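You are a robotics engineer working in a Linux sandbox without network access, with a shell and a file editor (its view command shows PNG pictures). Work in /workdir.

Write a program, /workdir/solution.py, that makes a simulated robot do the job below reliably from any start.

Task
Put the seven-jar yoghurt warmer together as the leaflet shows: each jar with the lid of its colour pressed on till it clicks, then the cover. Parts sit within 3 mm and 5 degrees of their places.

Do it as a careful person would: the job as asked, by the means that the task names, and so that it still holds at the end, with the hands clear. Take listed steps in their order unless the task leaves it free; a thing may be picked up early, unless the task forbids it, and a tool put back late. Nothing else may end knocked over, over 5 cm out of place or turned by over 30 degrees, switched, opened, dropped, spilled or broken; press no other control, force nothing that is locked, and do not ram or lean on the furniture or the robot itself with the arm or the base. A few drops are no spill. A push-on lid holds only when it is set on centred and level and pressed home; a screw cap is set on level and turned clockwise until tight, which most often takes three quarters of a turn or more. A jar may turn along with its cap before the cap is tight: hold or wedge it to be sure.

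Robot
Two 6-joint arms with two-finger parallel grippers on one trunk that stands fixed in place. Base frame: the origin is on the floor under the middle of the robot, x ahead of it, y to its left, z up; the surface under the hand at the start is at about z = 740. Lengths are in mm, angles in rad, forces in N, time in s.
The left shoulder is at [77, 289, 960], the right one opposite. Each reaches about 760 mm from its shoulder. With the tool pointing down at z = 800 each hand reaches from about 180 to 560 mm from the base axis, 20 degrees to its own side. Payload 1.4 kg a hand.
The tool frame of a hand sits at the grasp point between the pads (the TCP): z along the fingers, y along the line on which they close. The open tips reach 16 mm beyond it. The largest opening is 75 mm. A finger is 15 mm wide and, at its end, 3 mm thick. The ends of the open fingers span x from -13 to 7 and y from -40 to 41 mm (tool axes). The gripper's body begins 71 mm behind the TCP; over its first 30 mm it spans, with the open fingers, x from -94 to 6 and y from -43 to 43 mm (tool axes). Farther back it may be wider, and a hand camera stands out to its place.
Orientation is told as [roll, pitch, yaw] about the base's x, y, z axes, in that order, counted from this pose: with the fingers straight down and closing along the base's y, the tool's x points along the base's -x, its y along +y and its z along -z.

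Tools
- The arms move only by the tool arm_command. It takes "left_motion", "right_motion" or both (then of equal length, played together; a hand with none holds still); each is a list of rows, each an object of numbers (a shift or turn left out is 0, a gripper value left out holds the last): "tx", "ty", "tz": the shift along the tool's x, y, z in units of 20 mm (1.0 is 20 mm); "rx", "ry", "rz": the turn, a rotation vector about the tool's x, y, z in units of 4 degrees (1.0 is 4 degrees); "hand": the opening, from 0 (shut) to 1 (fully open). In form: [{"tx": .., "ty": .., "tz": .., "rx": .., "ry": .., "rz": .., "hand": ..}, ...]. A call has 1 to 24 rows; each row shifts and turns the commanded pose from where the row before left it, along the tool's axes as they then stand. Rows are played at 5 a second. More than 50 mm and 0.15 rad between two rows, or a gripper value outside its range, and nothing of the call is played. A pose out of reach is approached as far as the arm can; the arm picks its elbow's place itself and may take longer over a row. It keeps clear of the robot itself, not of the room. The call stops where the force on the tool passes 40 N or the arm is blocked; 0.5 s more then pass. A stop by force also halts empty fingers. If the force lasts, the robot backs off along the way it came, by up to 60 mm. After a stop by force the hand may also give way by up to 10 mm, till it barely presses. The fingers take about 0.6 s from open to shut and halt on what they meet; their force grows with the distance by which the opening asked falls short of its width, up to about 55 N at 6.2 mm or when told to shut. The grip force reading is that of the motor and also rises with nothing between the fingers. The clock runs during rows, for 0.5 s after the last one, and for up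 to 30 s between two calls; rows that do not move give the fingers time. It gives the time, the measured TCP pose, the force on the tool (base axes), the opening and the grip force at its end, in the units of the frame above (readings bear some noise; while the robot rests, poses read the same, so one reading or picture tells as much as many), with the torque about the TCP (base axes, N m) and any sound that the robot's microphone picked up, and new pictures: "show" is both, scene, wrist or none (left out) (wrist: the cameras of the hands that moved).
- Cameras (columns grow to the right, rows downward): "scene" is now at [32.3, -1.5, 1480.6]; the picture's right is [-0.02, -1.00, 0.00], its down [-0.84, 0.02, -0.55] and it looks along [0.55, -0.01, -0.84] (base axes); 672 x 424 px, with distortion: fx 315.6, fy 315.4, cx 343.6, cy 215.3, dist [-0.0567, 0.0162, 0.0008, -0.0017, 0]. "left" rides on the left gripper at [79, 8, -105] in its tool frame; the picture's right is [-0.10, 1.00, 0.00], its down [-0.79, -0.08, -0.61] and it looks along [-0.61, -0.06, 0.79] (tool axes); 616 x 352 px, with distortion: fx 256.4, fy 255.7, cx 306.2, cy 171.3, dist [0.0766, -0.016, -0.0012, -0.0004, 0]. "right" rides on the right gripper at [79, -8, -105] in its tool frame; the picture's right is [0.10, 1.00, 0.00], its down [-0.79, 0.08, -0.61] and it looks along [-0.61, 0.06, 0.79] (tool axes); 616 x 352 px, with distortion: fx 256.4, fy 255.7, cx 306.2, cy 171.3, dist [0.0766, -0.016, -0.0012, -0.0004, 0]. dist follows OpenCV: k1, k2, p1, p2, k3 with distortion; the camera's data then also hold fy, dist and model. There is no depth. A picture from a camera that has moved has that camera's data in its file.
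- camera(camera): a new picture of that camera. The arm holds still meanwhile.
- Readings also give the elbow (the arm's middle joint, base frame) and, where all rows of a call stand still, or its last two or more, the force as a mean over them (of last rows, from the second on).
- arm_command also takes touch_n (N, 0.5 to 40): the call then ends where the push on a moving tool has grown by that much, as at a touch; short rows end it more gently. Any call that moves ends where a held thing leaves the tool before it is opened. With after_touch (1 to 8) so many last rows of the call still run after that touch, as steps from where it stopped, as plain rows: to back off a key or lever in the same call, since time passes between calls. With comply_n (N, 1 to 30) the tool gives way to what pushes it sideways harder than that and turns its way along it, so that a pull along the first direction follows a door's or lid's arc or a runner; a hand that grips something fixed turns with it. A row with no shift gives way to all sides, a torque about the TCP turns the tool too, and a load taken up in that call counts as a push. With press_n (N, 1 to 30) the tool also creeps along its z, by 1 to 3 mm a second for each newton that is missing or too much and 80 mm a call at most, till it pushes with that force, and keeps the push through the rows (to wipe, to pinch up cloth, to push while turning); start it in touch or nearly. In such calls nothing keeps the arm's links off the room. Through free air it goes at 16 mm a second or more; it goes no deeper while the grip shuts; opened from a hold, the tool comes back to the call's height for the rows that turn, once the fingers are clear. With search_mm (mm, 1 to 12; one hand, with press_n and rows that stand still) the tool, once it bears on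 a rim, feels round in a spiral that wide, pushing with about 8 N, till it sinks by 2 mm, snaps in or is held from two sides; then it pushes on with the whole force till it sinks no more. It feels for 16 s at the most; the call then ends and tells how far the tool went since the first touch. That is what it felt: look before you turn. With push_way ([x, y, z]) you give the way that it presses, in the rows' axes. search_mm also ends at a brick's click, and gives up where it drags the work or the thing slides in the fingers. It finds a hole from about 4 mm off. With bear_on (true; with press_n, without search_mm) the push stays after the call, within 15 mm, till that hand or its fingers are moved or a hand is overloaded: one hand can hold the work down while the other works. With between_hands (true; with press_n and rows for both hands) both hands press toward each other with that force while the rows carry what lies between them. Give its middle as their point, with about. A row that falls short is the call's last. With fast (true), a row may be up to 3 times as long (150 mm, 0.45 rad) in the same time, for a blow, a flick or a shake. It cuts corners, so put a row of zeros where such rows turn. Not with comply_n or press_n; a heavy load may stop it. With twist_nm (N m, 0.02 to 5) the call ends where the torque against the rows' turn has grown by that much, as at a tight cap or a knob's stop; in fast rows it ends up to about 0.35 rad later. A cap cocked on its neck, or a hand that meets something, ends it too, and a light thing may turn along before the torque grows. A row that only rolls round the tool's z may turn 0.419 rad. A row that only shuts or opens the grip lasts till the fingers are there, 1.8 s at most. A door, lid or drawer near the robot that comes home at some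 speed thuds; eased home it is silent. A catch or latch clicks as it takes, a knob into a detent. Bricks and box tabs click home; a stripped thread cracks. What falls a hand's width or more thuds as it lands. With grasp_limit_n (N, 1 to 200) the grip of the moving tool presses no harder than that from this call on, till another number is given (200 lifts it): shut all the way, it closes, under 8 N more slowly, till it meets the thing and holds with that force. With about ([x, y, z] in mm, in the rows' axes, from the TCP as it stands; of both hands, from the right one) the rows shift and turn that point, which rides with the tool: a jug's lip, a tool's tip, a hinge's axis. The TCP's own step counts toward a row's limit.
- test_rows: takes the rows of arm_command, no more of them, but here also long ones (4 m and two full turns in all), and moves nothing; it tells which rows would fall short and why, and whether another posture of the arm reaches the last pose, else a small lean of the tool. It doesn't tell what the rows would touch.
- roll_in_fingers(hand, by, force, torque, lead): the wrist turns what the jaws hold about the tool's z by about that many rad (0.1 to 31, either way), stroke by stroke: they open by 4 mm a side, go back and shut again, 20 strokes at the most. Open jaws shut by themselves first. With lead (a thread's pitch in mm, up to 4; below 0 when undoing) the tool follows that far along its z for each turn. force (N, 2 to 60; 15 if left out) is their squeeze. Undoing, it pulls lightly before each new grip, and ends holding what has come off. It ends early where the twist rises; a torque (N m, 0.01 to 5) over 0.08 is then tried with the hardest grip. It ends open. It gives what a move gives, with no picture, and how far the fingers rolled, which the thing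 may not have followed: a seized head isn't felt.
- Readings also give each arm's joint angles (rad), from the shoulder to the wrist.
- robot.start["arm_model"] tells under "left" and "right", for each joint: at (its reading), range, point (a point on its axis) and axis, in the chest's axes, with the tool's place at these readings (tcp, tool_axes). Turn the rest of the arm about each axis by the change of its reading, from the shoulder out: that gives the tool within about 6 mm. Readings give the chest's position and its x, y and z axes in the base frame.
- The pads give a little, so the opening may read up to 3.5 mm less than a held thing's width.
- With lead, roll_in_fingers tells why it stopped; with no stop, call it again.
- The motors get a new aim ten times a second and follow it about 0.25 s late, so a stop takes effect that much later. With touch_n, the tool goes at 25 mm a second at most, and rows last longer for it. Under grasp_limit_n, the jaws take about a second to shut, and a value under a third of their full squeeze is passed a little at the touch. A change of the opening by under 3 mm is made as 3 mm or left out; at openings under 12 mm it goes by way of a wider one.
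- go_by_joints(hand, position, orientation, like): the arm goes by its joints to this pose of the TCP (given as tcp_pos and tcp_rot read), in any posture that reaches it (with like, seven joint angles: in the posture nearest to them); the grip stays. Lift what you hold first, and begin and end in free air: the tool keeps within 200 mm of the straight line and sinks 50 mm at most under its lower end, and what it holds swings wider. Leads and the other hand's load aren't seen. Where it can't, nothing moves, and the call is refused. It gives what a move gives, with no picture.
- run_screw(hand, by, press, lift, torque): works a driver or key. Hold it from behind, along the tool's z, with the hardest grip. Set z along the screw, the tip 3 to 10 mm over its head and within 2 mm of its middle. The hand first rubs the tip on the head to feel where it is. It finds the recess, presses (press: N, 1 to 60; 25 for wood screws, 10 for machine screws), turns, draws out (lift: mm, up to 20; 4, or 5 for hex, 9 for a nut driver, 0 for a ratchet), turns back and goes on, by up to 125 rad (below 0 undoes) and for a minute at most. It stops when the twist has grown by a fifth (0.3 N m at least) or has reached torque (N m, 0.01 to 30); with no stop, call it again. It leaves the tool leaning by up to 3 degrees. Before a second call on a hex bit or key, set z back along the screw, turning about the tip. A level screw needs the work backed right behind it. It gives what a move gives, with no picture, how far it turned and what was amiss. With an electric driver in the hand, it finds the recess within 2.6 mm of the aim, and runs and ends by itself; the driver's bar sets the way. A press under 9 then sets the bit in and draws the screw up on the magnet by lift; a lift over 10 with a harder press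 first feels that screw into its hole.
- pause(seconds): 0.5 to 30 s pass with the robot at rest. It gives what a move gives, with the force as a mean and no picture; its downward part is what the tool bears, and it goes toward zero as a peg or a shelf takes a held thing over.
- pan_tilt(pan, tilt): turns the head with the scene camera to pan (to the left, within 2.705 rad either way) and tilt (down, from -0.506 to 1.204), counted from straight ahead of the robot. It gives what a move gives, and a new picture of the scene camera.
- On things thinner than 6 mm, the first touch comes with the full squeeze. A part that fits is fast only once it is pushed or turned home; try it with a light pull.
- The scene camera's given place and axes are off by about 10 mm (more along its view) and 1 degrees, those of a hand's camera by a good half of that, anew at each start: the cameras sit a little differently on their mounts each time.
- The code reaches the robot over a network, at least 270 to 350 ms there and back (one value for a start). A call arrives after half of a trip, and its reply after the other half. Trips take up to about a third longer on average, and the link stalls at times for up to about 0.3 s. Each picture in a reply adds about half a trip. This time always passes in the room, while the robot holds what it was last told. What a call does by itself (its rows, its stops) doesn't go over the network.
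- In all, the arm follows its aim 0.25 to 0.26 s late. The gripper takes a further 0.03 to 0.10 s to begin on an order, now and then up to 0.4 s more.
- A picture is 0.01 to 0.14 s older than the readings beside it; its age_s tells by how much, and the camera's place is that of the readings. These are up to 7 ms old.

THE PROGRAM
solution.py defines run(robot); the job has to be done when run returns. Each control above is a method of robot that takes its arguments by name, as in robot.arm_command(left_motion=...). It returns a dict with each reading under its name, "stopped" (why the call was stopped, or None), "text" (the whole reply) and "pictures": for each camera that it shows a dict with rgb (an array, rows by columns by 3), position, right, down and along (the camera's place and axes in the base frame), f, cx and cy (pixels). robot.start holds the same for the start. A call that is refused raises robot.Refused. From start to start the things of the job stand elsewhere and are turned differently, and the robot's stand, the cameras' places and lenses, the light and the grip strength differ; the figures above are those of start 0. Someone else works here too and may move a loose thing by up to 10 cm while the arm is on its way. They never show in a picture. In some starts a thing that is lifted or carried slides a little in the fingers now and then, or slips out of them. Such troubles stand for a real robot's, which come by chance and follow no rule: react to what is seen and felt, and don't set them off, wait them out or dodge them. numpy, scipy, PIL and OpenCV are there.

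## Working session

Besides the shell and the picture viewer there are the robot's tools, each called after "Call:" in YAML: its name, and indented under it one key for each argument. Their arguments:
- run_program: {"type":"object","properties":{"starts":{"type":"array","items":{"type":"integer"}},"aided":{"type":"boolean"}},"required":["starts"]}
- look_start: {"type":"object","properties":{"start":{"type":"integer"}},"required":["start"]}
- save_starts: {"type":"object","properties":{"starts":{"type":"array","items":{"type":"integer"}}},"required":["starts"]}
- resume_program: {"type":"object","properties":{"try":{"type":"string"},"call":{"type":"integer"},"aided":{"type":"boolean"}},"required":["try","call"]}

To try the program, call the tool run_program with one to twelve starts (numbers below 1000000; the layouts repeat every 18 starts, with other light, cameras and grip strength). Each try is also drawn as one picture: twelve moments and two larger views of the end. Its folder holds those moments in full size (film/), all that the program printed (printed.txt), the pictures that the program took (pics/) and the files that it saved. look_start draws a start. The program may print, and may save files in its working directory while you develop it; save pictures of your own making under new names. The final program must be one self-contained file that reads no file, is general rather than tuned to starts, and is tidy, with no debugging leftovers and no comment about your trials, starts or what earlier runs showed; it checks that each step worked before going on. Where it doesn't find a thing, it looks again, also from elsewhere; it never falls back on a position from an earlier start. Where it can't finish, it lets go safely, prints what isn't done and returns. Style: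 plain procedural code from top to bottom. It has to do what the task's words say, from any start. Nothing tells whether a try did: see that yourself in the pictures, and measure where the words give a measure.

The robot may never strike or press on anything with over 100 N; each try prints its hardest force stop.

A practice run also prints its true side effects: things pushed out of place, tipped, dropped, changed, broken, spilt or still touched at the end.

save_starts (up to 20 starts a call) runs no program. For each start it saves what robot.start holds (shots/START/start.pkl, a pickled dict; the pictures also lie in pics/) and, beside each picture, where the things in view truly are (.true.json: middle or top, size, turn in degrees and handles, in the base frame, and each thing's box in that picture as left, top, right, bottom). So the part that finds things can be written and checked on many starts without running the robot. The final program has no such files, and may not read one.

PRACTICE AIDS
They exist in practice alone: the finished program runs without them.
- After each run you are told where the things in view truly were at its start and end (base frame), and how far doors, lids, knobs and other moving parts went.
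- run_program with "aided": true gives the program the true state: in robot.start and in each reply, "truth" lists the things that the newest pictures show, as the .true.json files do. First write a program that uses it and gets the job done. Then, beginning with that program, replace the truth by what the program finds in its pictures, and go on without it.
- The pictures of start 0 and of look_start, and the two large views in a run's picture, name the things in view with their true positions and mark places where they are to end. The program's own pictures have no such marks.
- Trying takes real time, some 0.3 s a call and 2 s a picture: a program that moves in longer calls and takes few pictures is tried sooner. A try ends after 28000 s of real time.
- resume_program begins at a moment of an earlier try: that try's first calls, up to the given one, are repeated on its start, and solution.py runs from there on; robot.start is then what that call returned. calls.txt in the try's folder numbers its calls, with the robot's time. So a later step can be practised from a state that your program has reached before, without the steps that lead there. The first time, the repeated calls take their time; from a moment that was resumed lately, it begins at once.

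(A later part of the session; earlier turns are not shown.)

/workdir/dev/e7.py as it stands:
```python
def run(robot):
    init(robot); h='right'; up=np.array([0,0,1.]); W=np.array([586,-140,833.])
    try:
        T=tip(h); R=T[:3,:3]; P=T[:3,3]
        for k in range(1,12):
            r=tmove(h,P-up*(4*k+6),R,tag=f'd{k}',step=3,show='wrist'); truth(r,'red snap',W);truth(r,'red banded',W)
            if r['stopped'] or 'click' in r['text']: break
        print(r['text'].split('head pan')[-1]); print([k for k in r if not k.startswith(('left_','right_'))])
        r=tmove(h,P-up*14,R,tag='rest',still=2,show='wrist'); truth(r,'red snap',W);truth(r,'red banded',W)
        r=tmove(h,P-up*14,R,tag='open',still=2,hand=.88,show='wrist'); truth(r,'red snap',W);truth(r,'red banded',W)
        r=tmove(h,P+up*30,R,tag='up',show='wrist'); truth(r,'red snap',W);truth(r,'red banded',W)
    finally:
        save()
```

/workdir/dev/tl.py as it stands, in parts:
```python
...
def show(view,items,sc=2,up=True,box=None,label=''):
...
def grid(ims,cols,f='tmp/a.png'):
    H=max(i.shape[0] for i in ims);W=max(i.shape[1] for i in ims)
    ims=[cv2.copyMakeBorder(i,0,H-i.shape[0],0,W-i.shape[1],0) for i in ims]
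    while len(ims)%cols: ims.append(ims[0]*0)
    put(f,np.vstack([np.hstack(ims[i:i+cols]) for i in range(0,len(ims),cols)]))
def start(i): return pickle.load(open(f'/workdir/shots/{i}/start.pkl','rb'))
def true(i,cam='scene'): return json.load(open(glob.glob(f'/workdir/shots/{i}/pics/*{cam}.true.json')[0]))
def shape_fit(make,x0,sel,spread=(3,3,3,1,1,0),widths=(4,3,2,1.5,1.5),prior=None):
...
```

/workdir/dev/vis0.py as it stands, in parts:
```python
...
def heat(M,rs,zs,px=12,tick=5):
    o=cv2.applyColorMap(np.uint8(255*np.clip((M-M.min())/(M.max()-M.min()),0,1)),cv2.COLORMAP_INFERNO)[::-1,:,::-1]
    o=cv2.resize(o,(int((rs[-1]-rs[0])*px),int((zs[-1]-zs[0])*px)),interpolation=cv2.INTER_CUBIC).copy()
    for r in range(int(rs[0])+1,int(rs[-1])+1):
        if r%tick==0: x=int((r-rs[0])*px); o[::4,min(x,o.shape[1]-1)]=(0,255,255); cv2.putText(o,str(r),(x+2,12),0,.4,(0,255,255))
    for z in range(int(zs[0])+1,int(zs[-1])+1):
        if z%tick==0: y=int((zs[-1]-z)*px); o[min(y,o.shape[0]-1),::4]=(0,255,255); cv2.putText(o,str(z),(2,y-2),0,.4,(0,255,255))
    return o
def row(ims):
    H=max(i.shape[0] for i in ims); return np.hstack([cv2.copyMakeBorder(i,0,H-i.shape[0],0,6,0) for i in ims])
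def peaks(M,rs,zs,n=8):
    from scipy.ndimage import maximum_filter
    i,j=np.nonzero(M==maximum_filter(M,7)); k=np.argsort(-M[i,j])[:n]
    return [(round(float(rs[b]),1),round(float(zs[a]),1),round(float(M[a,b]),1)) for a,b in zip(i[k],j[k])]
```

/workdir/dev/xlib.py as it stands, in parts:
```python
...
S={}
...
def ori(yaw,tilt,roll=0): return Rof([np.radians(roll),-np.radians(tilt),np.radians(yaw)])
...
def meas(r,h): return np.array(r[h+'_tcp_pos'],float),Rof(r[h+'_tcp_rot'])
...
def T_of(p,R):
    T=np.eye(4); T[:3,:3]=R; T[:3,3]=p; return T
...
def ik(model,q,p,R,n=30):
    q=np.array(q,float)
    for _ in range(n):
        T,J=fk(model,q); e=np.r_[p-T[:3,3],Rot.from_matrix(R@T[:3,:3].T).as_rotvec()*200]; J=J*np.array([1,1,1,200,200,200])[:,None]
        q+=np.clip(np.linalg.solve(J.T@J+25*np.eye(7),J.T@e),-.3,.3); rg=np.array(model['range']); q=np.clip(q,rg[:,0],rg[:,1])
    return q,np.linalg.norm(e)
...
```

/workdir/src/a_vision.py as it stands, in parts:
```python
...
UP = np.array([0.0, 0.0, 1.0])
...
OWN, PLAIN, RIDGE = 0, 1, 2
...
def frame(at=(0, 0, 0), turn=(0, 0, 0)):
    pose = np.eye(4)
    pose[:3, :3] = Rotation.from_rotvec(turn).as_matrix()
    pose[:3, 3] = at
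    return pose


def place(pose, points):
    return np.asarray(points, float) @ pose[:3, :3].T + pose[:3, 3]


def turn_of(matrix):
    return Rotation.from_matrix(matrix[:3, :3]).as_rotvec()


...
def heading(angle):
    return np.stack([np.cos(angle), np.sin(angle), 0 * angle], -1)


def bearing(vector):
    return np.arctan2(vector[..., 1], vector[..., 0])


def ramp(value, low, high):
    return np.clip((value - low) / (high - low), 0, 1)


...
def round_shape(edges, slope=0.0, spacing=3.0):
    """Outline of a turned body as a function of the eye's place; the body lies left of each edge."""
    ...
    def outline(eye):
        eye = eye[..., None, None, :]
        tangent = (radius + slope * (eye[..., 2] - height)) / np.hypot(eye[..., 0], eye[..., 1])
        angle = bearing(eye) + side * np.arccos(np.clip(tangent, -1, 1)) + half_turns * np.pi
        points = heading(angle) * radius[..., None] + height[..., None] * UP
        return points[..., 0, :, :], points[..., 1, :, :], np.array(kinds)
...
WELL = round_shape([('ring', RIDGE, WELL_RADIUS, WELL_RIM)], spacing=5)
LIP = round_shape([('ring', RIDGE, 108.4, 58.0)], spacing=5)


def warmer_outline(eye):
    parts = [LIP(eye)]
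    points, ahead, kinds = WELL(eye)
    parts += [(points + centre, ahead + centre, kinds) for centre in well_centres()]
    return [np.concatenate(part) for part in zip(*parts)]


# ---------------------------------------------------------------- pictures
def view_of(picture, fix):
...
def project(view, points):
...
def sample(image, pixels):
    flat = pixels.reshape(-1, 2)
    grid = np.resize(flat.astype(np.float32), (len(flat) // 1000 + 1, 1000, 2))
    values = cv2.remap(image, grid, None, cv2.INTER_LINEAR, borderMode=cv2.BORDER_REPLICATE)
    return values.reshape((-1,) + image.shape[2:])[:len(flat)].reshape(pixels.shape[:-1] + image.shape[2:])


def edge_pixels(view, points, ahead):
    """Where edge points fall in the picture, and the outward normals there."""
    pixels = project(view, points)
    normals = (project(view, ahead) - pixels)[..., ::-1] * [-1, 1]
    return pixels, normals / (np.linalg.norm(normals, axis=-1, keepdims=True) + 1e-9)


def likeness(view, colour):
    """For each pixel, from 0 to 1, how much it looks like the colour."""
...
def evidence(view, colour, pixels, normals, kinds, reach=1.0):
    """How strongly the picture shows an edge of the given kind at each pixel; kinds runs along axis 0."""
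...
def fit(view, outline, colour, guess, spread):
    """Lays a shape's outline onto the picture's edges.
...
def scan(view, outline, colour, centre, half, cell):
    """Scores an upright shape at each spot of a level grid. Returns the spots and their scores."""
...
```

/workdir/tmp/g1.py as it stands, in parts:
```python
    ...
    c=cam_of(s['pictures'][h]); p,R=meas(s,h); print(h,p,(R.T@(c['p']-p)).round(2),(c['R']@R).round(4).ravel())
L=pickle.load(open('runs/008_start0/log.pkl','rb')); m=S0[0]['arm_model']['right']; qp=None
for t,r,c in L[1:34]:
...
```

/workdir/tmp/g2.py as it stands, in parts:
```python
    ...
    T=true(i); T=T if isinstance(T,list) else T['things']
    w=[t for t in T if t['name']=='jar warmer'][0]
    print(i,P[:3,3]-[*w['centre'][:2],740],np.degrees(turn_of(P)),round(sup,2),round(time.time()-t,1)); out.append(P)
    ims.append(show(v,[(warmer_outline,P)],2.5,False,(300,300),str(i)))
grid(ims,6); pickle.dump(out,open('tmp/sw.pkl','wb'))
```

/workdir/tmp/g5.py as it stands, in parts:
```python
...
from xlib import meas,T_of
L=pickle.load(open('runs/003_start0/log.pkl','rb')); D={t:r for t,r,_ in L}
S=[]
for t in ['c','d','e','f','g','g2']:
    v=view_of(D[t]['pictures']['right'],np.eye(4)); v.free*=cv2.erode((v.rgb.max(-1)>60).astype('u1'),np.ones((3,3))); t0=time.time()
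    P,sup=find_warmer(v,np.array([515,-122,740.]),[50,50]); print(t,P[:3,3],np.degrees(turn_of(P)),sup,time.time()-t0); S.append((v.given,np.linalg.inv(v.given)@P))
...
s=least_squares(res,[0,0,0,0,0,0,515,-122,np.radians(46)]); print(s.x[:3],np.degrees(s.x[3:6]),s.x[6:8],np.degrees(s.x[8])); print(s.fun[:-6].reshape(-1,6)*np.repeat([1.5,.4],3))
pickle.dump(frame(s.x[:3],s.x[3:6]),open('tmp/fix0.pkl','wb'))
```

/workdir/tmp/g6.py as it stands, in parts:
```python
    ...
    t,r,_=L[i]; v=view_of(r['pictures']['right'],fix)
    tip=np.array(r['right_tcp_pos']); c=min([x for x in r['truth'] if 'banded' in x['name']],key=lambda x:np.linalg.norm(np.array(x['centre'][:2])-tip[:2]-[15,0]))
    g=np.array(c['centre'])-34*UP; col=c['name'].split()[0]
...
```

View /workdir/tmp/a.png

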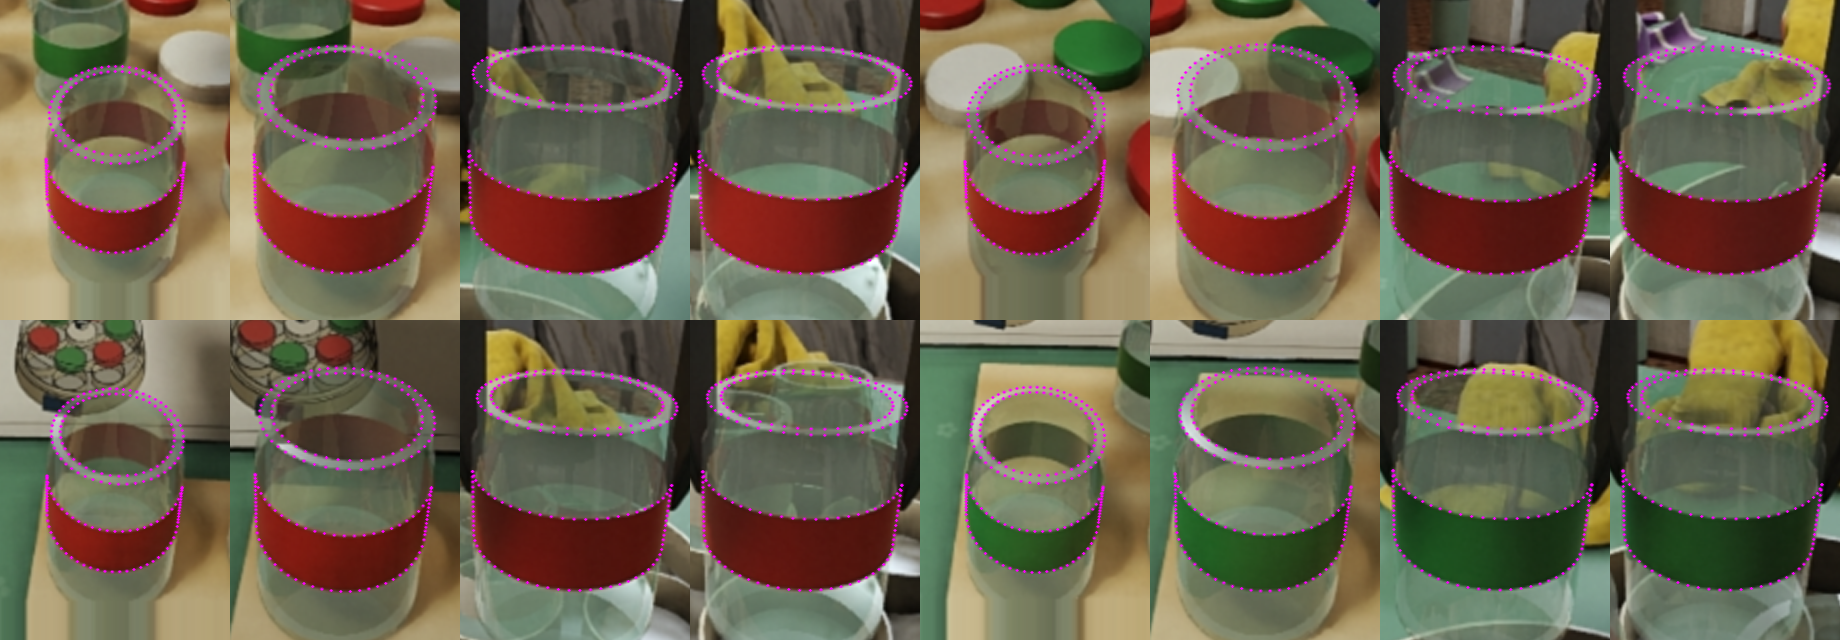

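View /workdir/tmp/b.png

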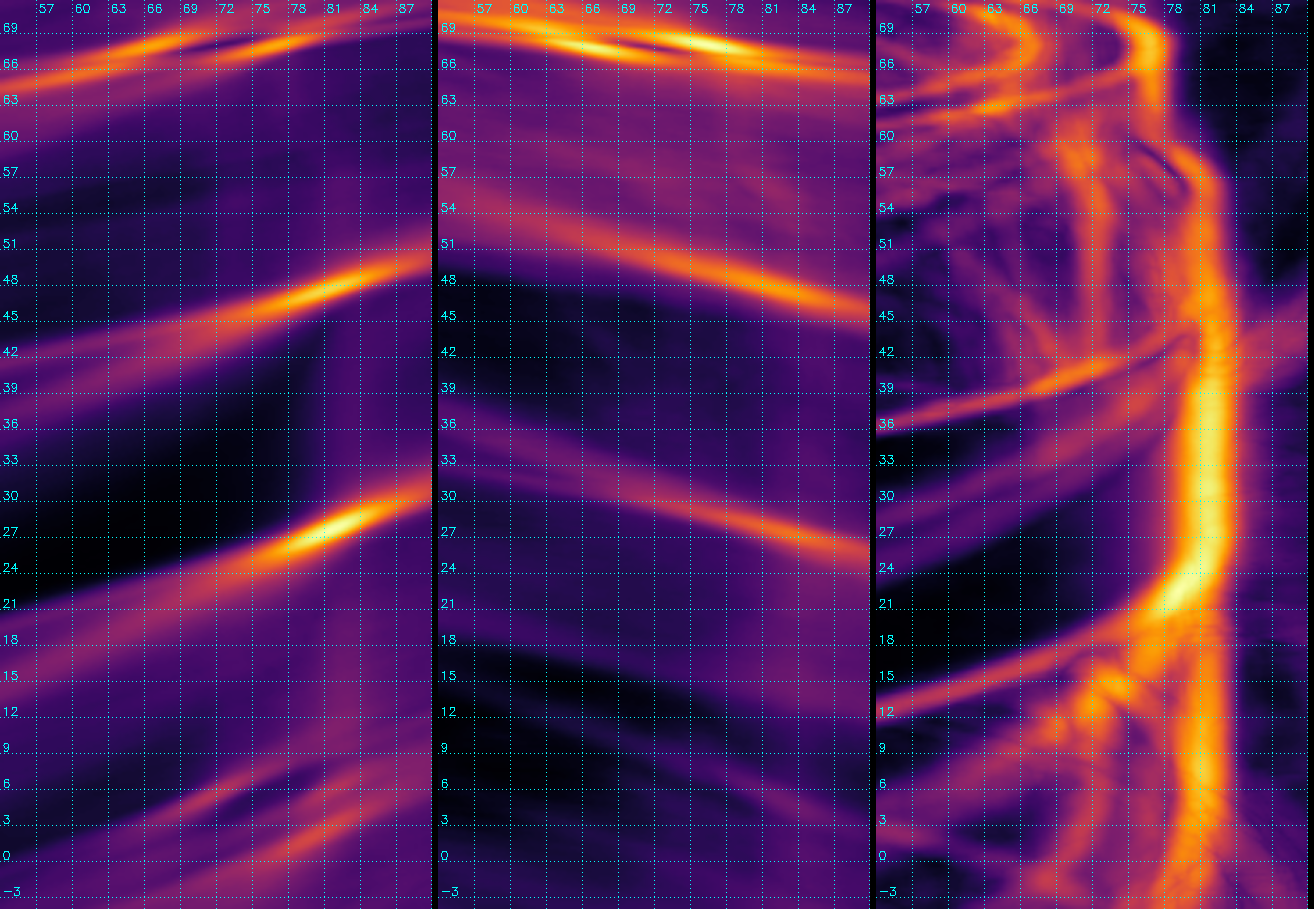

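```bash
cd /workdir && cat > tmp/g7.py <<'E'
import sys; sys.path.insert(0,'dev')
from tl import *
from vis0 import heat,row,peaks
fix=pickle.load(open('tmp/fix0.pkl','rb'))
L=pickle.load(open('runs/008_start0/log.pkl','rb'))
def LID(rt,h,r=29): return round_shape([('near',OWN,r,0),('right',OWN,r,0,r,11.5),('left',OWN,r,11.5,r,0),('far',OWN,rt,h),('brim',PLAIN,rt,h)])
x=[28,13]; J=LID(*x); sel=[]
for i in (6,7,8,9,10,11,12,13,18,23):
    t,r,_=L[i]; v=view_of(r['pictures']['right'],fix)
    tip=np.array(r['right_tcp_pos']); c=min([x for x in r['truth'] if 'red snap' in x['name']],key=lambda x:np.linalg.norm(np.array(x['centre'][:2])-tip[:2]-[15,0]))
    g=np.array(c['centre'])-6.5*UP+[4,-8,0]
    P,sup=fit(v,J,'red',frame(g),[4,3,3,1,1,0]); sel.append([v,P,'red']);print(P[:3,3]-g,np.degrees(turn_of(P)),round(sup,2))
x=shape_fit(LID,x,sel,(5,5,5,.5,.5,0),(2,1.5,1.5)); J=LID(*x)
ims=[show(v,[(J,P)],2,box=(260,200)) for v,P,c in sel]
def heats(sel,rs,zs,rr,k=3,px=12):
  ims=[]
  for part in('near','far','side'):
    M=0
    for v,P,c in sel:
        e=place(np.linalg.inv(P),v.pose[:3,3]); az=bearing(e)
        a=az+{'near':np.linspace(-1.3,1.3,40),'far':np.pi+np.linspace(-1.6,1.6,40),'side':np.array([-1,1])*np.arccos(rr/np.hypot(*e[:2]))}[part]
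        X=heading(a)[:,None,None]*rs[None,None,:,None]+zs[None,:,None,None]*UP
        A=X+(UP*.1 if part=='side' else heading(a+np.pi/2)[:,None,None]*.1)
        u,n=edge_pixels(v,place(P,X),place(P,A)); M=M+evidence(v,c,u,n,np.full(len(a),PLAIN),.6).mean(0)
    ims.append(heat(M,rs*k,zs,px,3)); print(part,peaks(M,rs,zs,8))
  return row(ims)
h1=heats(sel,np.arange(22,32.01,.1),np.arange(-3,17,.1),29,2,20)
L=pickle.load(open('runs/003_start0/log.pkl','rb')); D={t:r for t,r,_ in L}
print([t for t in D['lb']['truth'] if 'cover' in t['name']])
ims2=[cv2.resize(D[t]['pictures']['left']['rgb'][::-1,::-1],None,fx=2,fy=2,interpolation=cv2.INTER_CUBIC) for t in ('la','lb')]
grid(ims,5,'tmp/b.png'); b=cv2.imread('tmp/b.png')[...,::-1]; grid([b,h1],1)
E
rm -f tmp/a.png tmp/b.png; python3 tmp/g7.py
```

```text
[-5.38 -1.36  0.34] [-0.06  0.53  0.  ] 0.8
[-5.73 -1.34 -0.42] [-0.21  0.19  0.  ] 0.77
[-5.6  -1.33 -0.26] [-0.16  0.22  0.  ] 0.79
[-5.78 -1.07 -0.11] [-0.06  0.23  0.  ] 0.87
[-5.24 -0.25 -1.21] [-0.19  0.23  0.  ] 0.76
[-4.52  1.   -0.63] [-0.03  0.38  0.  ] 0.8
[ 4.06 -0.61  0.09] [-0.35  0.    0.  ] 0.88
[ 3.97  0.21 -0.03] [-0.3   0.11  0.  ] 0.88
[5.17 0.31 0.35] [-0.53  0.37  0.  ] 0.88
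[ 4.67  0.13 -0.18] [-0.69  0.71  0.  ] 0.85
[27.69 13.18] 0.127
[27.66 13.17] 0.118
[27.64 13.16] 0.117
near [(29.0, 0.0, 4.2), (27.7, 13.2, 3.0), (29.1, 11.6, 2.8), (26.2, 9.6, 2.2), (32.0, 10.4, 1.2), (31.6, 9.7, 1.2), (31.0, 8.6, 1.2), (31.2, 7.2, 1.1)]
far [(27.6, 13.2, 3.7), (29.3, 16.4, 1.3), (29.8, 16.1, 1.3), (29.8, 15.1, 1.3), (30.7, 14.8, 1.3), (31.4, 14.4, 1.3), (31.4, 14.9, 1.3), (31.2, 16.5, 1.2)]
side [(29.0, 2.9, 4.0), (29.1, 4.1, 3.9), (29.2, 7.4, 3.9), (29.1, 5.5, 3.8), (28.5, -3.0, 3.8), (29.0, -0.6, 3.6), (27.6, 13.0, 3.4), (27.3, 15.2, 3.4)]
[{'name': 'warmer cover', 'centre': [512.0, 327.0, 797.0], 'size': [234.0, 234.0, 94.0], 'yaw': -93.0, 'tilt': 0, 'foot_top_z': [750.0, 844.0]}]
```

View /workdir/tmp/a.png

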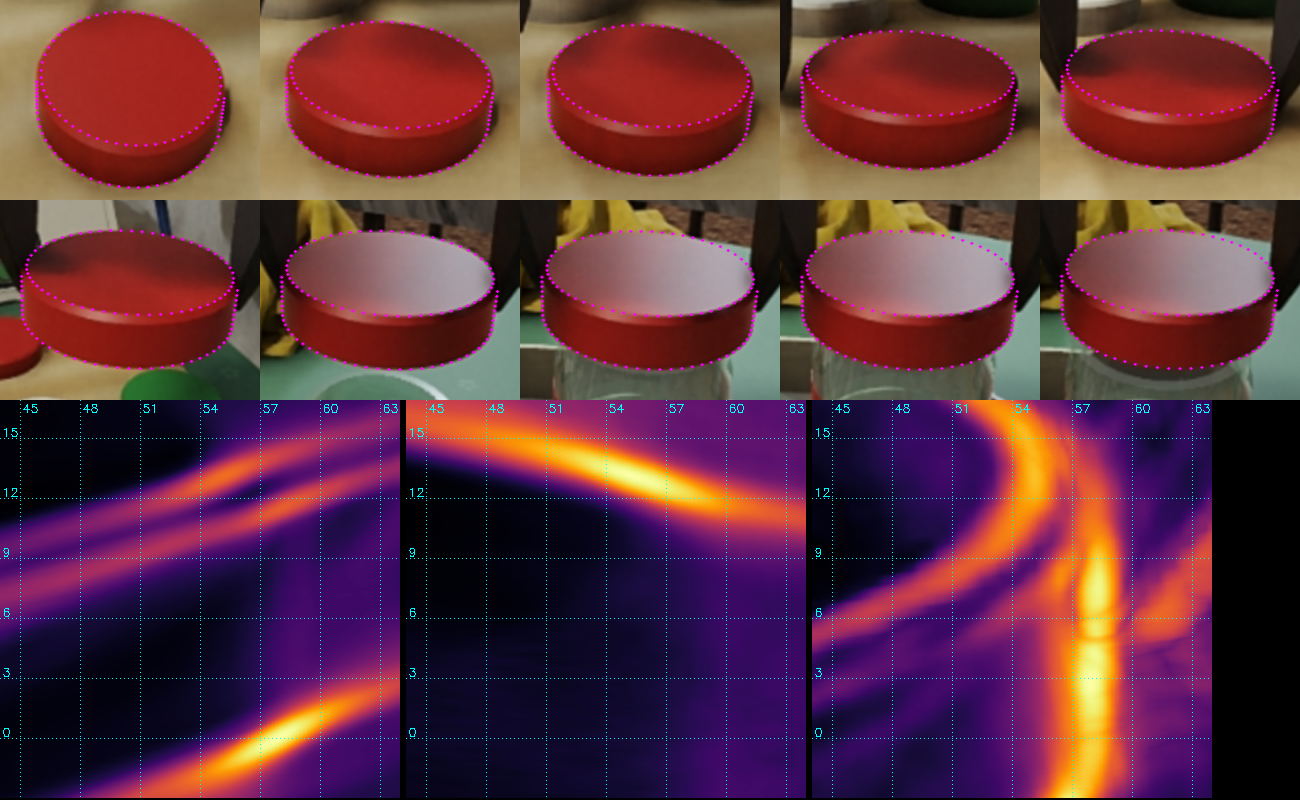

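```bash
cd /workdir && cat > tmp/g8.py <<'E'
import sys; sys.path.insert(0,'dev')
from tl import *
import xlib as X
s=start(0); m=s['arm_model']['right']
for k in ('point','axis'): print(np.array(m[k]))
print(m['tcp'],m['at'])
def reach(z,tilt,dy=0):
    q=np.array([0,.8,0,1.2,.6,1.57,0]); last=None
    for r in range(330,760,5):
        q2,e=X.ik(m,q,np.array([60+r,-300,z]),X.ori(dy,tilt),25)
        if e<.5: q=q2; last=(r,q.copy())
        elif last: break
    return last
for dy in(0,40):
  for z in(765,850,900,960):
    o=[]
    for t in(0,10,20,30,40,50):
        l=reach(z,t,dy)
        if l is None: o.append('-'); continue
        w=np.array([l[0],0,z-960.])-X.ori(dy,t)[:,2]*185; o.append('%d(%.0f %.1f %.1f)'%(l[0],np.linalg.norm(w-[17,0,0]),l[1][3],l[1][4]))
    print(dy,z,o)
E
python3 tmp/g8.py
```

```text
[[  60.  -300.   -40.9]
 [  75.3 -312.9    0. ]
 [  75.3 -312.9    0. ]
 [  91.2 -326.4  263.2]
 [ 283.5 -489.2  252.3]
 [ 314.  -515.   178.5]
 [ 283.9 -489.7  143. ]]
[[ 0.    0.    1.  ]
 [ 0.65  0.76  0.  ]
 [ 0.    0.    0.  ]
 [ 0.65  0.76  0.  ]
 [ 0.65  0.76  0.  ]
 [-0.76  0.65 -0.01]
 [ 0.   -0.01 -1.  ]]
[240.0, -490.5, 11.9] [-0.7025, 0.07906, 0.0, 1.77517, 1.28194, 1.57516, -0.69918]
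0 765 ['490(473 0.3 1.4)', '530(481 0.4 1.2)', '575(495 0.3 1.1)', '615(507 0.4 0.8)', '655(522 0.4 0.6)', '690(537 0.4 0.4)']
0 850 ['470(459 0.5 1.4)', '515(471 0.4 1.3)', '560(484 0.3 1.2)', '600(493 0.5 0.9)', '645(510 0.4 0.7)', '685(526 0.4 0.5)']
0 900 ['450(451 0.6 1.5)', '500(467 0.3 1.5)', '545(478 0.2 1.3)', '590(491 0.2 1.1)', '630(501 0.5 0.8)', '675(520 0.4 0.7)']
0 960 ['405(430 0.9 1.5)', '465(454 0.6 1.5)', '515(468 0.4 1.4)', '565(483 0.2 1.3)', '610(495 0.4 1.0)', '655(510 0.4 0.8)']
40 765 ['500(483 0.2 1.4)', '530(489 0.4 1.2)', '565(502 0.3 1.1)', '595(512 0.4 0.9)', '625(525 0.4 0.7)', '655(543 0.3 0.6)']
40 850 ['480(469 0.5 1.4)', '515(479 0.4 1.4)', '550(490 0.3 1.3)', '580(498 0.5 1.1)', '615(514 0.4 0.9)', '645(527 0.5 0.7)']
40 900 ['460(460 0.6 1.5)', '500(475 0.4 1.5)', '535(485 0.2 1.4)', '565(491 0.5 1.2)', '600(504 0.4 1.0)', '635(521 0.4 0.8)']
40 960 ['415(439 0.9 1.5)', '465(461 0.6 1.5)', '505(474 0.4 1.5)', '540(483 0.4 1.3)', '575(494 0.5 1.1)', '615(512 0.3 1.0)']
```

```bash
cd /workdir && cat > tmp/g9.py <<'E'
import sys; sys.path.insert(0,'dev')
from tl import *
W=pickle.load(open('tmp/sw.pkl','rb')); ims=[]
for i in range(18):
    s=start(i); v=view_of(s['pictures']['scene'],np.eye(4)); T=true(i)['things']
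    w=[t for t in T if t['name']=='jar warmer'][0]; c=[t for t in T if 'cover' in t['name']]
    print(i,w['centre'][:2],'dL %.0f'%np.hypot(w['centre'][0]-60,w['centre'][1]-300),c[0]['centre'][:2] if c else None,s['chest position'],s['head pan, tilt'])
    P=W[i]; Q=frame([*w['centre'][:2],740],turn_of(P)[2]*UP); v.pose=Q@np.linalg.inv(P)@v.pose
    xs=np.arange(900,80,-2.); ys=np.arange(700,-700,-2.); G=np.stack([*np.meshgrid(xs,ys,indexing='ij'),np.full((len(xs),len(ys)),745.)],-1)
    o=sample(v.rgb,project(v,G)).astype('u1').copy()
    for x in range(100,900,100): o[(900-x)//2,::5]=255; cv2.putText(o,str(x),(2,(900-x)//2),0,.4,(255,255,0))
    for y in range(-600,700,100): o[::5,(700-y)//2]=255; cv2.putText(o,str(y),((700-y)//2,12),0,.4,(255,255,0))
    cv2.putText(o,str(i),(660,400),0,.7,(255,255,0),2)
    ims.append(o)
grid([ims[i] for i in (0,1,3,4,8,13)],2)
E
rm -f tmp/a.png; python3 tmp/g9.py
```

```text
0 [513.0, -122.0] dL 619 [512.0, 327.0] [0.1, 0.0, 960.0] [-0.019, 0.993]
1 [535.0, -154.0] dL 657 [494.0, 299.0] [-0.1, 0.0, 960.2] [-0.091, 1.018]
2 [517.0, -132.0] dL 629 [484.0, 323.0] [-0.0, -0.1, 960.0] [-0.122, 1.065]
3 [540.0, -124.0] dL 640 [503.0, 323.0] [0.2, -0.1, 960.1] [0.002, 0.974]
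4 [527.0, -122.0] dL 629 [512.0, 299.0] [0.0, -0.1, 960.3] [-0.124, 1.03]
5 [529.0, -144.0] dL 646 [511.0, 331.0] [0.1, 0.0, 960.0] [0.019, 0.965]
6 [483.0, -135.0] dL 607 [510.0, 316.0] [-0.0, -0.0, 960.0] [0.005, 0.941]
7 [486.0, -149.0] dL 619 [485.0, 331.0] [-0.0, -0.1, 960.0] [-0.019, 1.023]
8 [534.0, -134.0] dL 643 [509.0, 294.0] [0.0, 0.1, 960.0] [-0.045, 0.979]
9 [496.0, -134.0] dL 615 [512.0, 280.0] [0.0, 0.1, 960.0] [0.065, 0.958]
10 [530.0, -122.0] dL 632 [517.0, 273.0] [-0.0, 0.1, 960.1] [0.049, 0.916]
11 [511.0, -139.0] dL 629 [503.0, 314.0] [-0.1, -0.1, 959.9] [-0.077, 1.009]
12 [482.0, -129.0] dL 602 [484.0, 317.0] [0.0, 0.1, 959.9] [-0.106, 1.016]
13 [501.0, -78.0] dL 581 [507.0, 325.0] [-0.0, -0.1, 960.0] [-0.14, 1.136]
14 [526.0, -146.0] dL 645 [488.0, 307.0] [-0.2, 0.0, 959.8] [-0.096, 0.908]
15 [499.0, -74.0] dL 577 [515.0, 315.0] [0.1, -0.1, 960.2] [0.009, 0.948]
16 [512.0, -129.0] dL 623 [515.0, 310.0] [0.0, 0.1, 960.0] [-0.138, 1.121]
17 [493.0, -121.0] dL 604 [517.0, 288.0] [-0.0, -0.1, 959.9] [-0.073, 0.984]
```

View /workdir/tmp/a.png

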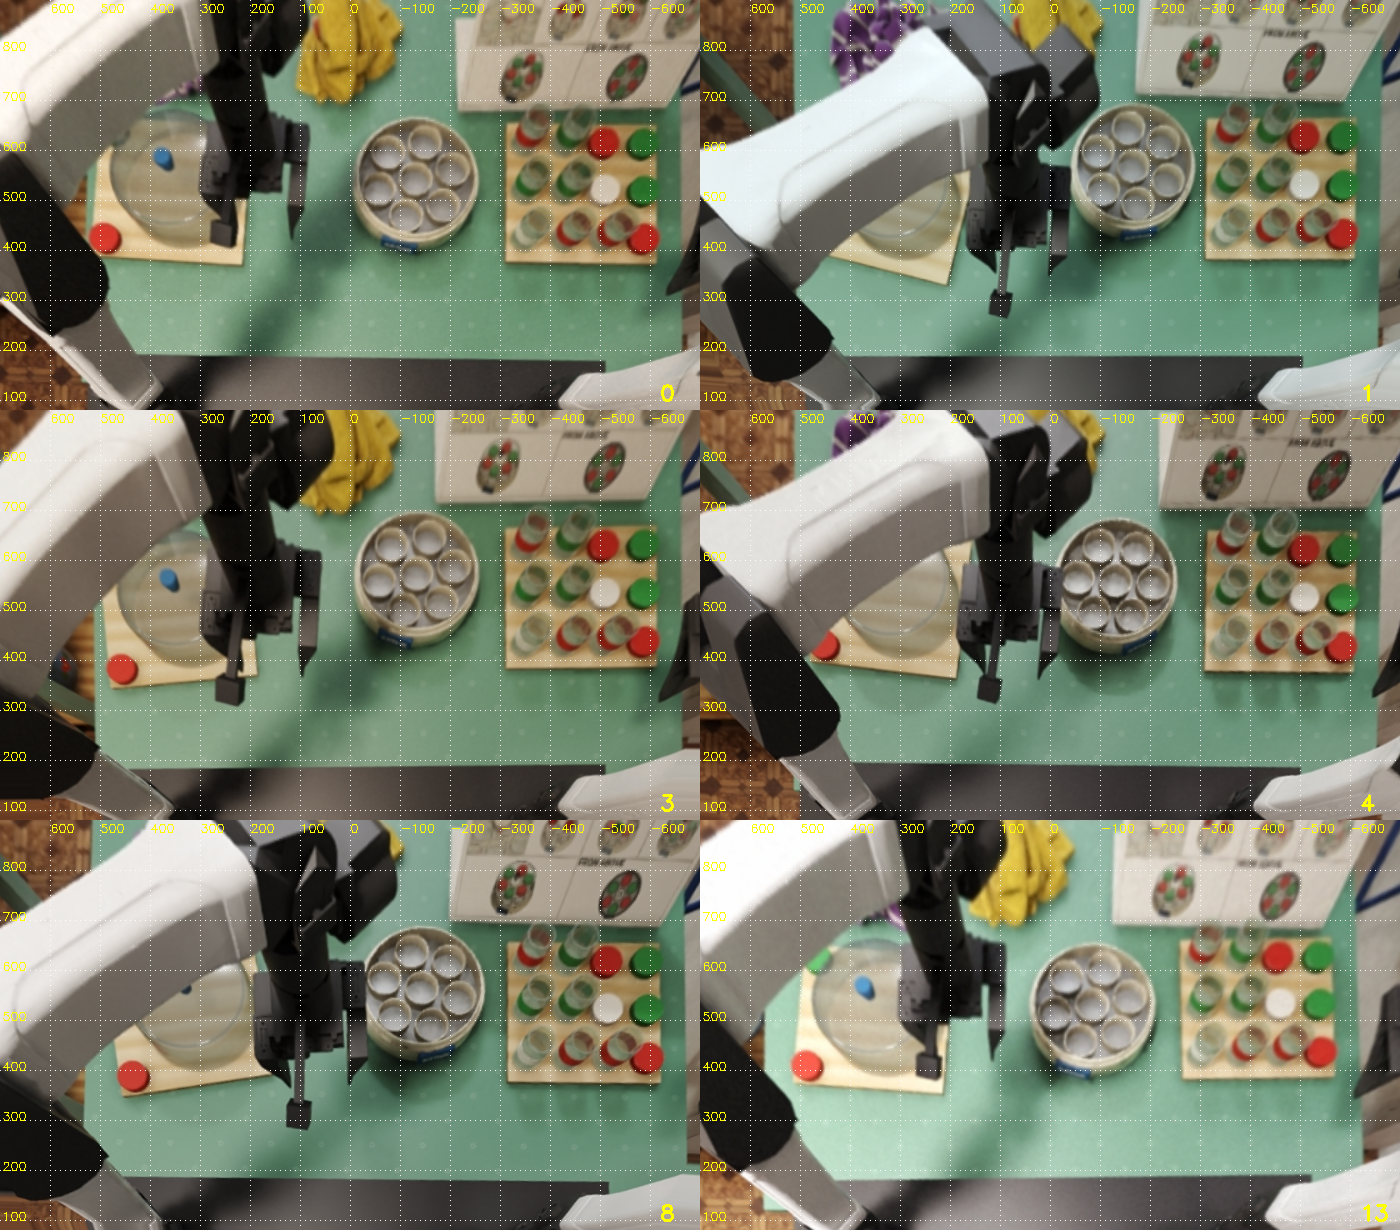

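```bash
cd /workdir && python3 - <<'E'
s=open('src/a_vision.py').read()
s=s.replace('''LIP = round_shape([('ring', RIDGE, 108.4, 58.0)], spacing=5)
''','''LIP = round_shape([('ring', RIDGE, 108.4, 58.0)], spacing=5)
JAR = round_shape([('near', OWN, 27.25, 27.5), ('brim', OWN, 27.25, 47.7),
                   ('right', OWN, 27.25, 27.5, 27.25, 47.7), ('left', OWN, 27.25, 47.7, 27.25, 27.5),
                   ('ring', PLAIN, 25.6, 68.0), ('ring', PLAIN, 22.15, 68.0), ('far', PLAIN, 27.25, 47.7),
                   ('right', PLAIN, 25.5, 60.0, 25.5, 67.0), ('left', PLAIN, 25.5, 67.0, 25.5, 60.0)])
LID = round_shape([('near', OWN, 29.0, 0.0), ('far', OWN, 27.65, 13.15), ('brim', PLAIN, 27.65, 13.15),
                   ('right', OWN, 29.0, 0.0, 29.0, 11.5), ('left', OWN, 29.0, 11.5, 29.0, 0.0)])
KNOB = round_shape([('near', OWN, 9.0, 72.0), ('far', OWN, 14.0, 94.0), ('brim', PLAIN, 14.0, 94.0),
                    ('right', OWN, 9.0, 72.0, 15.0, 91.0), ('left', OWN, 15.0, 91.0, 9.0, 72.0)], 0.3, 2.0)
''')
open('src/a_vision.py','w').write(s)
E
cat > tmp/h1.py <<'E'
import sys; sys.path.insert(0,'dev')
from tl import *
W=pickle.load(open('tmp/sw.pkl','rb')); ims=[]; R={}
for i in range(18):
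    s=start(i); v=view_of(s['pictures']['scene'],np.eye(4)); T=true(i)['things']
    w=[t for t in T if t['name']=='jar warmer'][0]
    v.pose[:3,3]+=np.r_[w['centre'][:2],740]-W[i][:3,3]
    t0=time.time()
    for kind,O,key in(('jar',JAR,'banded'),('lid',LID,'snap')):
      for col in('white','red','green'):
        sp,sc=scan(v,O,col,np.array([480,-440,750.]),[200,220],4)
        pk=(sc==maximum_filter(sc,9)); P=sp[pk]; S=sc[pk]
        tr=np.array([t['centre'][:2] for t in T if key in t['name'] and col in t['name'] and t['centre'][1]<0])
        d=np.linalg.norm(P[:,None,:2]-tr,axis=-1)
        R.setdefault((kind,col),[]).append((min(S[d[:,k]<20].max(initial=0) for k in range(len(tr))),S[d.min(1)>=20].max()))
    u=project(v,np.array([520,-460,770.])); ims.append(cv2.resize(cv2.getRectSubPix(s['pictures']['scene']['rgb'],(150,110),tuple(u)),None,fx=3,fy=3,interpolation=cv2.INTER_CUBIC))
print(time.time()-t0)
for k,r in R.items(): print(k); print(np.array(r).T)
grid(ims[:12],4)
E
rm -f tmp/a.png; python3 tmp/h1.py
```

```text
3.0900683403015137
('jar', 'white')
[[0.38 0.38 0.35 0.36 0.36 0.38 0.38 0.36 0.38 0.38 0.37 0.37 0.36 0.37 0.41 0.38 0.37 0.38]
 [0.42 0.46 0.4  0.41 0.45 0.42 0.43 0.4  0.44 0.41 0.45 0.4  0.46 0.44 0.46 0.43 0.44 0.42]]
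('jar', 'red')
[[0.47 0.46 0.43 0.44 0.46 0.48 0.45 0.46 0.47 0.43 0.47 0.46 0.46 0.46 0.49 0.47 0.44 0.47]
 [0.41 0.41 0.39 0.39 0.39 0.42 0.43 0.39 0.39 0.41 0.44 0.42 0.42 0.46 0.46 0.45 0.4  0.39]]
('jar', 'green')
[[0.44 0.44 0.38 0.39 0.43 0.45 0.42 0.44 0.46 0.41 0.45 0.44 0.44 0.44 0.45 0.42 0.41 0.45]
 [0.4  0.4  0.39 0.38 0.4  0.42 0.4  0.38 0.39 0.39 0.41 0.38 0.42 0.41 0.44 0.42 0.4  0.4 ]]
('lid', 'white')
[[0.71 0.71 0.71 0.69 0.71 0.73 0.75 0.71 0.69 0.75 0.64 0.67 0.63 0.71 0.78 0.74 0.72 0.72]
 [0.46 0.5  0.43 0.44 0.55 0.48 0.47 0.47 0.52 0.45 0.51 0.45 0.48 0.52 0.5  0.47 0.5  0.46]]
('lid', 'red')
[[0.74 0.74 0.72 0.71 0.77 0.75 0.75 0.71 0.75 0.71 0.74 0.68 0.76 0.82 0.79 0.79 0.77 0.75]
 [0.54 0.52 0.51 0.53 0.54 0.58 0.53 0.52 0.53 0.52 0.54 0.52 0.54 0.54 0.59 0.56 0.53 0.54]]
('lid', 'green')
[[0.76 0.76 0.73 0.73 0.71 0.77 0.77 0.71 0.75 0.73 0.8  0.74 0.78 0.79 0.8  0.77 0.77 0.75]
 [0.48 0.5  0.48 0.49 0.5  0.51 0.46 0.48 0.49 0.46 0.5  0.49 0.51 0.48 0.52 0.47 0.5  0.49]]
```

View /workdir/tmp/a.png

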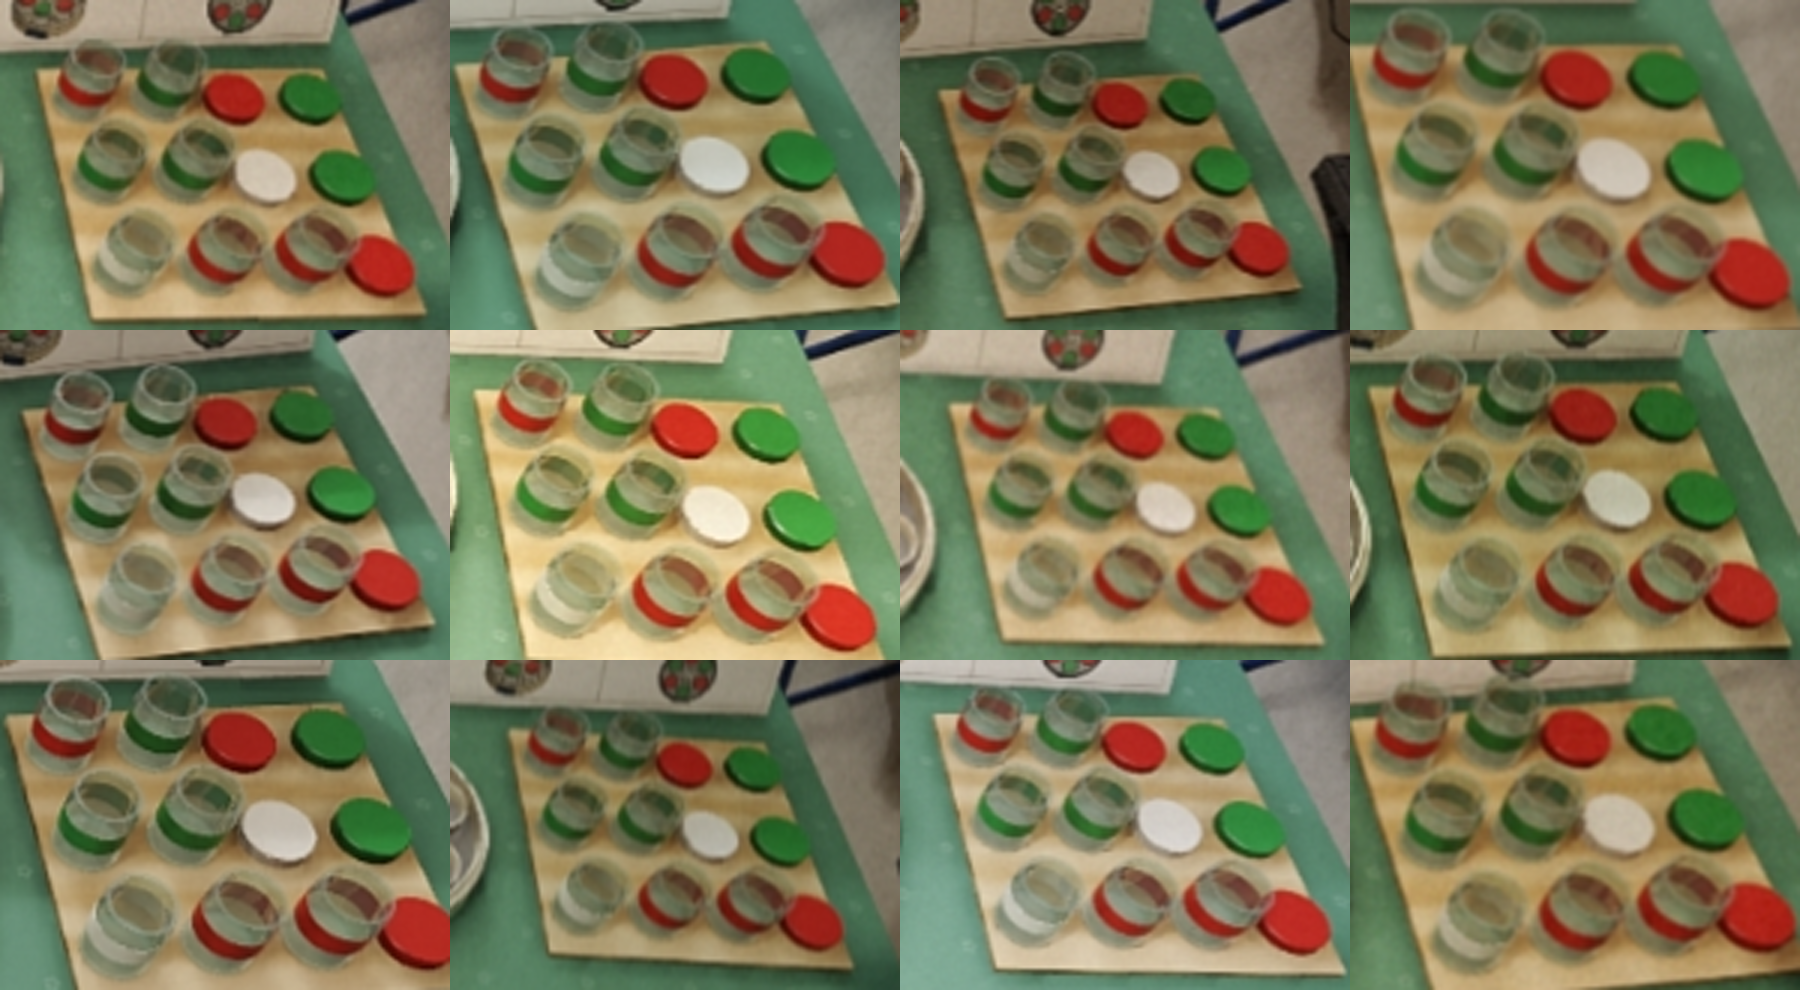

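```bash
cd /workdir && cat > tmp/h2.py <<'E'
import sys; sys.path.insert(0,'dev')
from tl import *
import a_vision as A
W=pickle.load(open('tmp/sw.pkl','rb')); ims=[]; R={}
def like(v,col):
    if col!='white': return likeness(v,col)
    return ramp(v.rgb.min(-1)/cv2.GaussianBlur(v.rgb.max(-1),(0,0),12),.5,1.1)
def scan2(view, outline, colour, centre, half, cell):
    xs, ys = (np.arange(-h, h + 0.1, cell) for h in half)
    spots = centre + np.stack(np.meshgrid(xs, ys, [0.0], indexing='ij'), -1)[:, :, 0]
    points, ahead, kinds = outline(view.pose[:3, 3] - spots)
    u, n = (np.moveaxis(part, 2, 0) for part in edge_pixels(view, points + spots[:, :, None], ahead + spots[:, :, None]))
    L=like(view,colour); o=kinds==OWN
    c=(sample(L,u[o]-1.7*n[o])-sample(L,u[o]+1.7*n[o]))
    k=len(c)//4
    e=evidence(view,colour,u,n,kinds*0+PLAIN,1.3)
    return spots,c.mean(0),e.mean(0),np.sort(c,0)[:len(c)*2//3].mean(0)
for i in range(18):
    s=start(i); v=view_of(s['pictures']['scene'],np.eye(4)); T=true(i)['things']
    w=[t for t in T if t['name']=='jar warmer'][0]
    v.pose[:3,3]+=np.r_[w['centre'][:2],740]-W[i][:3,3]
    for kind,O,key in(('jar',JAR,'banded'),('lid',LID,'snap')):
      for col in('white','red','green'):
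        sp,c,e,c2=scan2(v,O,col,np.array([480,-440,750.]),[200,220],4)
        tr=np.array([t['centre'][:2] for t in T if key in t['name'] and col in t['name'] and t['centre'][1]<0])
        ot=np.array([t['centre'][:2] for t in T if t['centre'][1]<0 and (kind=='jar' and ('snap' in t['name'] or col=='white'))]+[[0,0]]); 
        for nm,sc in(('c',c),('c2',c2),('ce',c2*e*3)):
            pk=(sc==maximum_filter(sc,9)); P=sp[pk]; S=sc[pk]
            d=np.linalg.norm(P[:,None,:2]-tr,axis=-1); far=(d.min(1)>=45)&(np.linalg.norm(P[:,None,:2]-ot,axis=-1).min(1)>45)&(np.linalg.norm(P[:,:2]-w['centre'][:2],axis=-1)>140)
            R.setdefault((kind,col,nm),[]).append((min(S[d[:,k]<20].max(initial=0) for k in range(len(tr))),S[far].max()))
    ims.append(cv2.resize(cv2.getRectSubPix(like(v,'white')*255,(150,110),tuple(project(v,np.array([520,-460,770.])))),None,fx=3,fy=3)[...,None].repeat(3,2))
for k,r in R.items(): r=np.array(r); print(k,'true min %.2f med %.2f  false max %.2f  worst ratio %.2f'%(r[:,0].min(),np.median(r[:,0]),r[:,1].max(),(r[:,1]/r[:,0]).max()))
E
python3 tmp/h2.py
```

```text
('jar', 'white', 'c') true min 0.00 med 0.19  false max 0.30  worst ratio inf
('jar', 'white', 'c2') true min 0.02 med 0.07  false max 0.07  worst ratio 2.91
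('jar', 'white', 'ce') true min 0.01 med 0.07  false max 0.07  worst ratio 3.27
('jar', 'red', 'c') true min 0.48 med 0.54  false max 0.11  worst ratio 0.23
('jar', 'red', 'c2') true min 0.22 med 0.32  false max 0.00  worst ratio 0.01
('jar', 'red', 'ce') true min 0.26 med 0.36  false max 0.00  worst ratio 0.01
('jar', 'green', 'c') true min 0.14 med 0.32  false max 0.11  worst ratio 0.30
('jar', 'green', 'c2') true min 0.00 med 0.05  false max 0.02  worst ratio 1.25
('jar', 'green', 'ce') true min 0.00 med 0.06  false max 0.02  worst ratio 0.75
('lid', 'white', 'c') true min 0.59 med 0.70  false max 0.39  worst ratio 0.53
('lid', 'white', 'c2') true min 0.48 med 0.60  false max 0.24  worst ratio 0.40
('lid', 'white', 'ce') true min 0.59 med 0.73  false max 0.25  worst ratio 0.35
('lid', 'red', 'c') true min 0.80 med 0.86  false max 0.50  worst ratio 0.60
('lid', 'red', 'c2') true min 0.70 med 0.79  false max 0.25  worst ratio 0.32
('lid', 'red', 'ce') true min 0.82 med 1.02  false max 0.25  worst ratio 0.27
('lid', 'green', 'c') true min 0.71 med 0.86  false max 0.32  worst ratio 0.34
('lid', 'green', 'c2') true min 0.59 med 0.79  false max 0.04  worst ratio 0.05
('lid', 'green', 'ce') true min 0.68 med 0.96  false max 0.04  worst ratio 0.04/workdir/tmp/h2.py:32: RuntimeWarning: divide by zero encountered in divide
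  for k,r in R.items(): r=np.array(r); print(k,'true min %.2f med %.2f  false max %.2f  worst ratio %.2f'%(r[:,0].min(),np.median(r[:,0]),r[:,1].max(),(r[:,1]/r[:,0]).max()))
```

```bash
cd /workdir && cat > tmp/h3.py <<'E'
import sys; sys.path.insert(0,'dev')
from tl import *
from xlib import meas,T_of
L=pickle.load(open('runs/006_start0/log.pkl','rb')); M=[]
for t,r,_ in L:
    if 'right' in (r.get('pictures') or {}):
        v=view_of(r['pictures']['right'],np.eye(4)); m=np.linalg.inv(T_of(*meas(r,'right')))@v.given; M.append(m)
X=np.array([np.r_[m[:3,3],np.degrees(turn_of(np.linalg.inv(M[0])@m))] for m in M]); print(X.mean(0),X.std(0)); print(X[:5])
print(L[10][1]['text']); print(L[10][1]['stopped'])
E
python3 tmp/h3.py | cut -c1-400
```

```text
[  79.84   -7.61 -104.67   -0.04   -0.07   -0.02] [0.17 0.26 0.2  0.04 0.04 0.04]
[[  79.56   -7.85 -104.51   -0.      0.     -0.  ]
 [  80.02   -7.4  -104.63   -0.02   -0.06    0.02]
 [  79.67   -7.76 -104.58   -0.07   -0.02    0.04]
 [  79.62   -7.7  -104.91   -0.01   -0.03   -0.02]
 [  79.73   -7.   -104.76    0.01   -0.08   -0.03]]
time: 19.8
left_tcp_pos: [251.2, 331.2, 1000.0]
left_tcp_rot: [0.007, 0.002, 0.0]
left_ft_force: [-0.1, 0.9, -0.2]
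left_moment: [0.03, -0.06, 0.02]
left_finger_gap: 75.0
left_gripper_force: 0.1
left_joint angles: [-0.127, -0.129, 0.0, 1.868, 1.405, 1.578, -0.127]
left_elbow: [45.9, 298.1, 1222.1]
right_tcp_pos: [515.4, -123.4, 823.8]
right_tcp_rot: [-0.056, -0.468, 0.445]
right_ft_force: [-2.2, -1.1, 1.2]
right_moment: [0.0, -0.01, -0.01]
right_finger_gap: 52.8
right_gripper_force: 54.6
right_joint angles: [0.386, 0.696, 0.0, 1.541, 0.433, 1.6, -0.054]
right_elbow: [236.1, -229.1, 1161.9]
right joints allow a turn about the tool's z of: [2.094, -1.92]
chest position: [0.1, 0.0, 960.0]
chest axes: [[1.0, 0.0, 0.0], [0.0, 1.0, 0.0], [0.0, 0.0, 1.0]]
head pan, tilt: [-0.019, 0.993]
stopped in row 9 (right hand): the force on the tool changed by as much as was asked; the commanded pose now lies on the row's line, as far along as the tool got
stopped in row 9 (right hand): the force on the tool changed by as much as was asked; the commanded pose now lies on the row's line, as far along as the tool got
```

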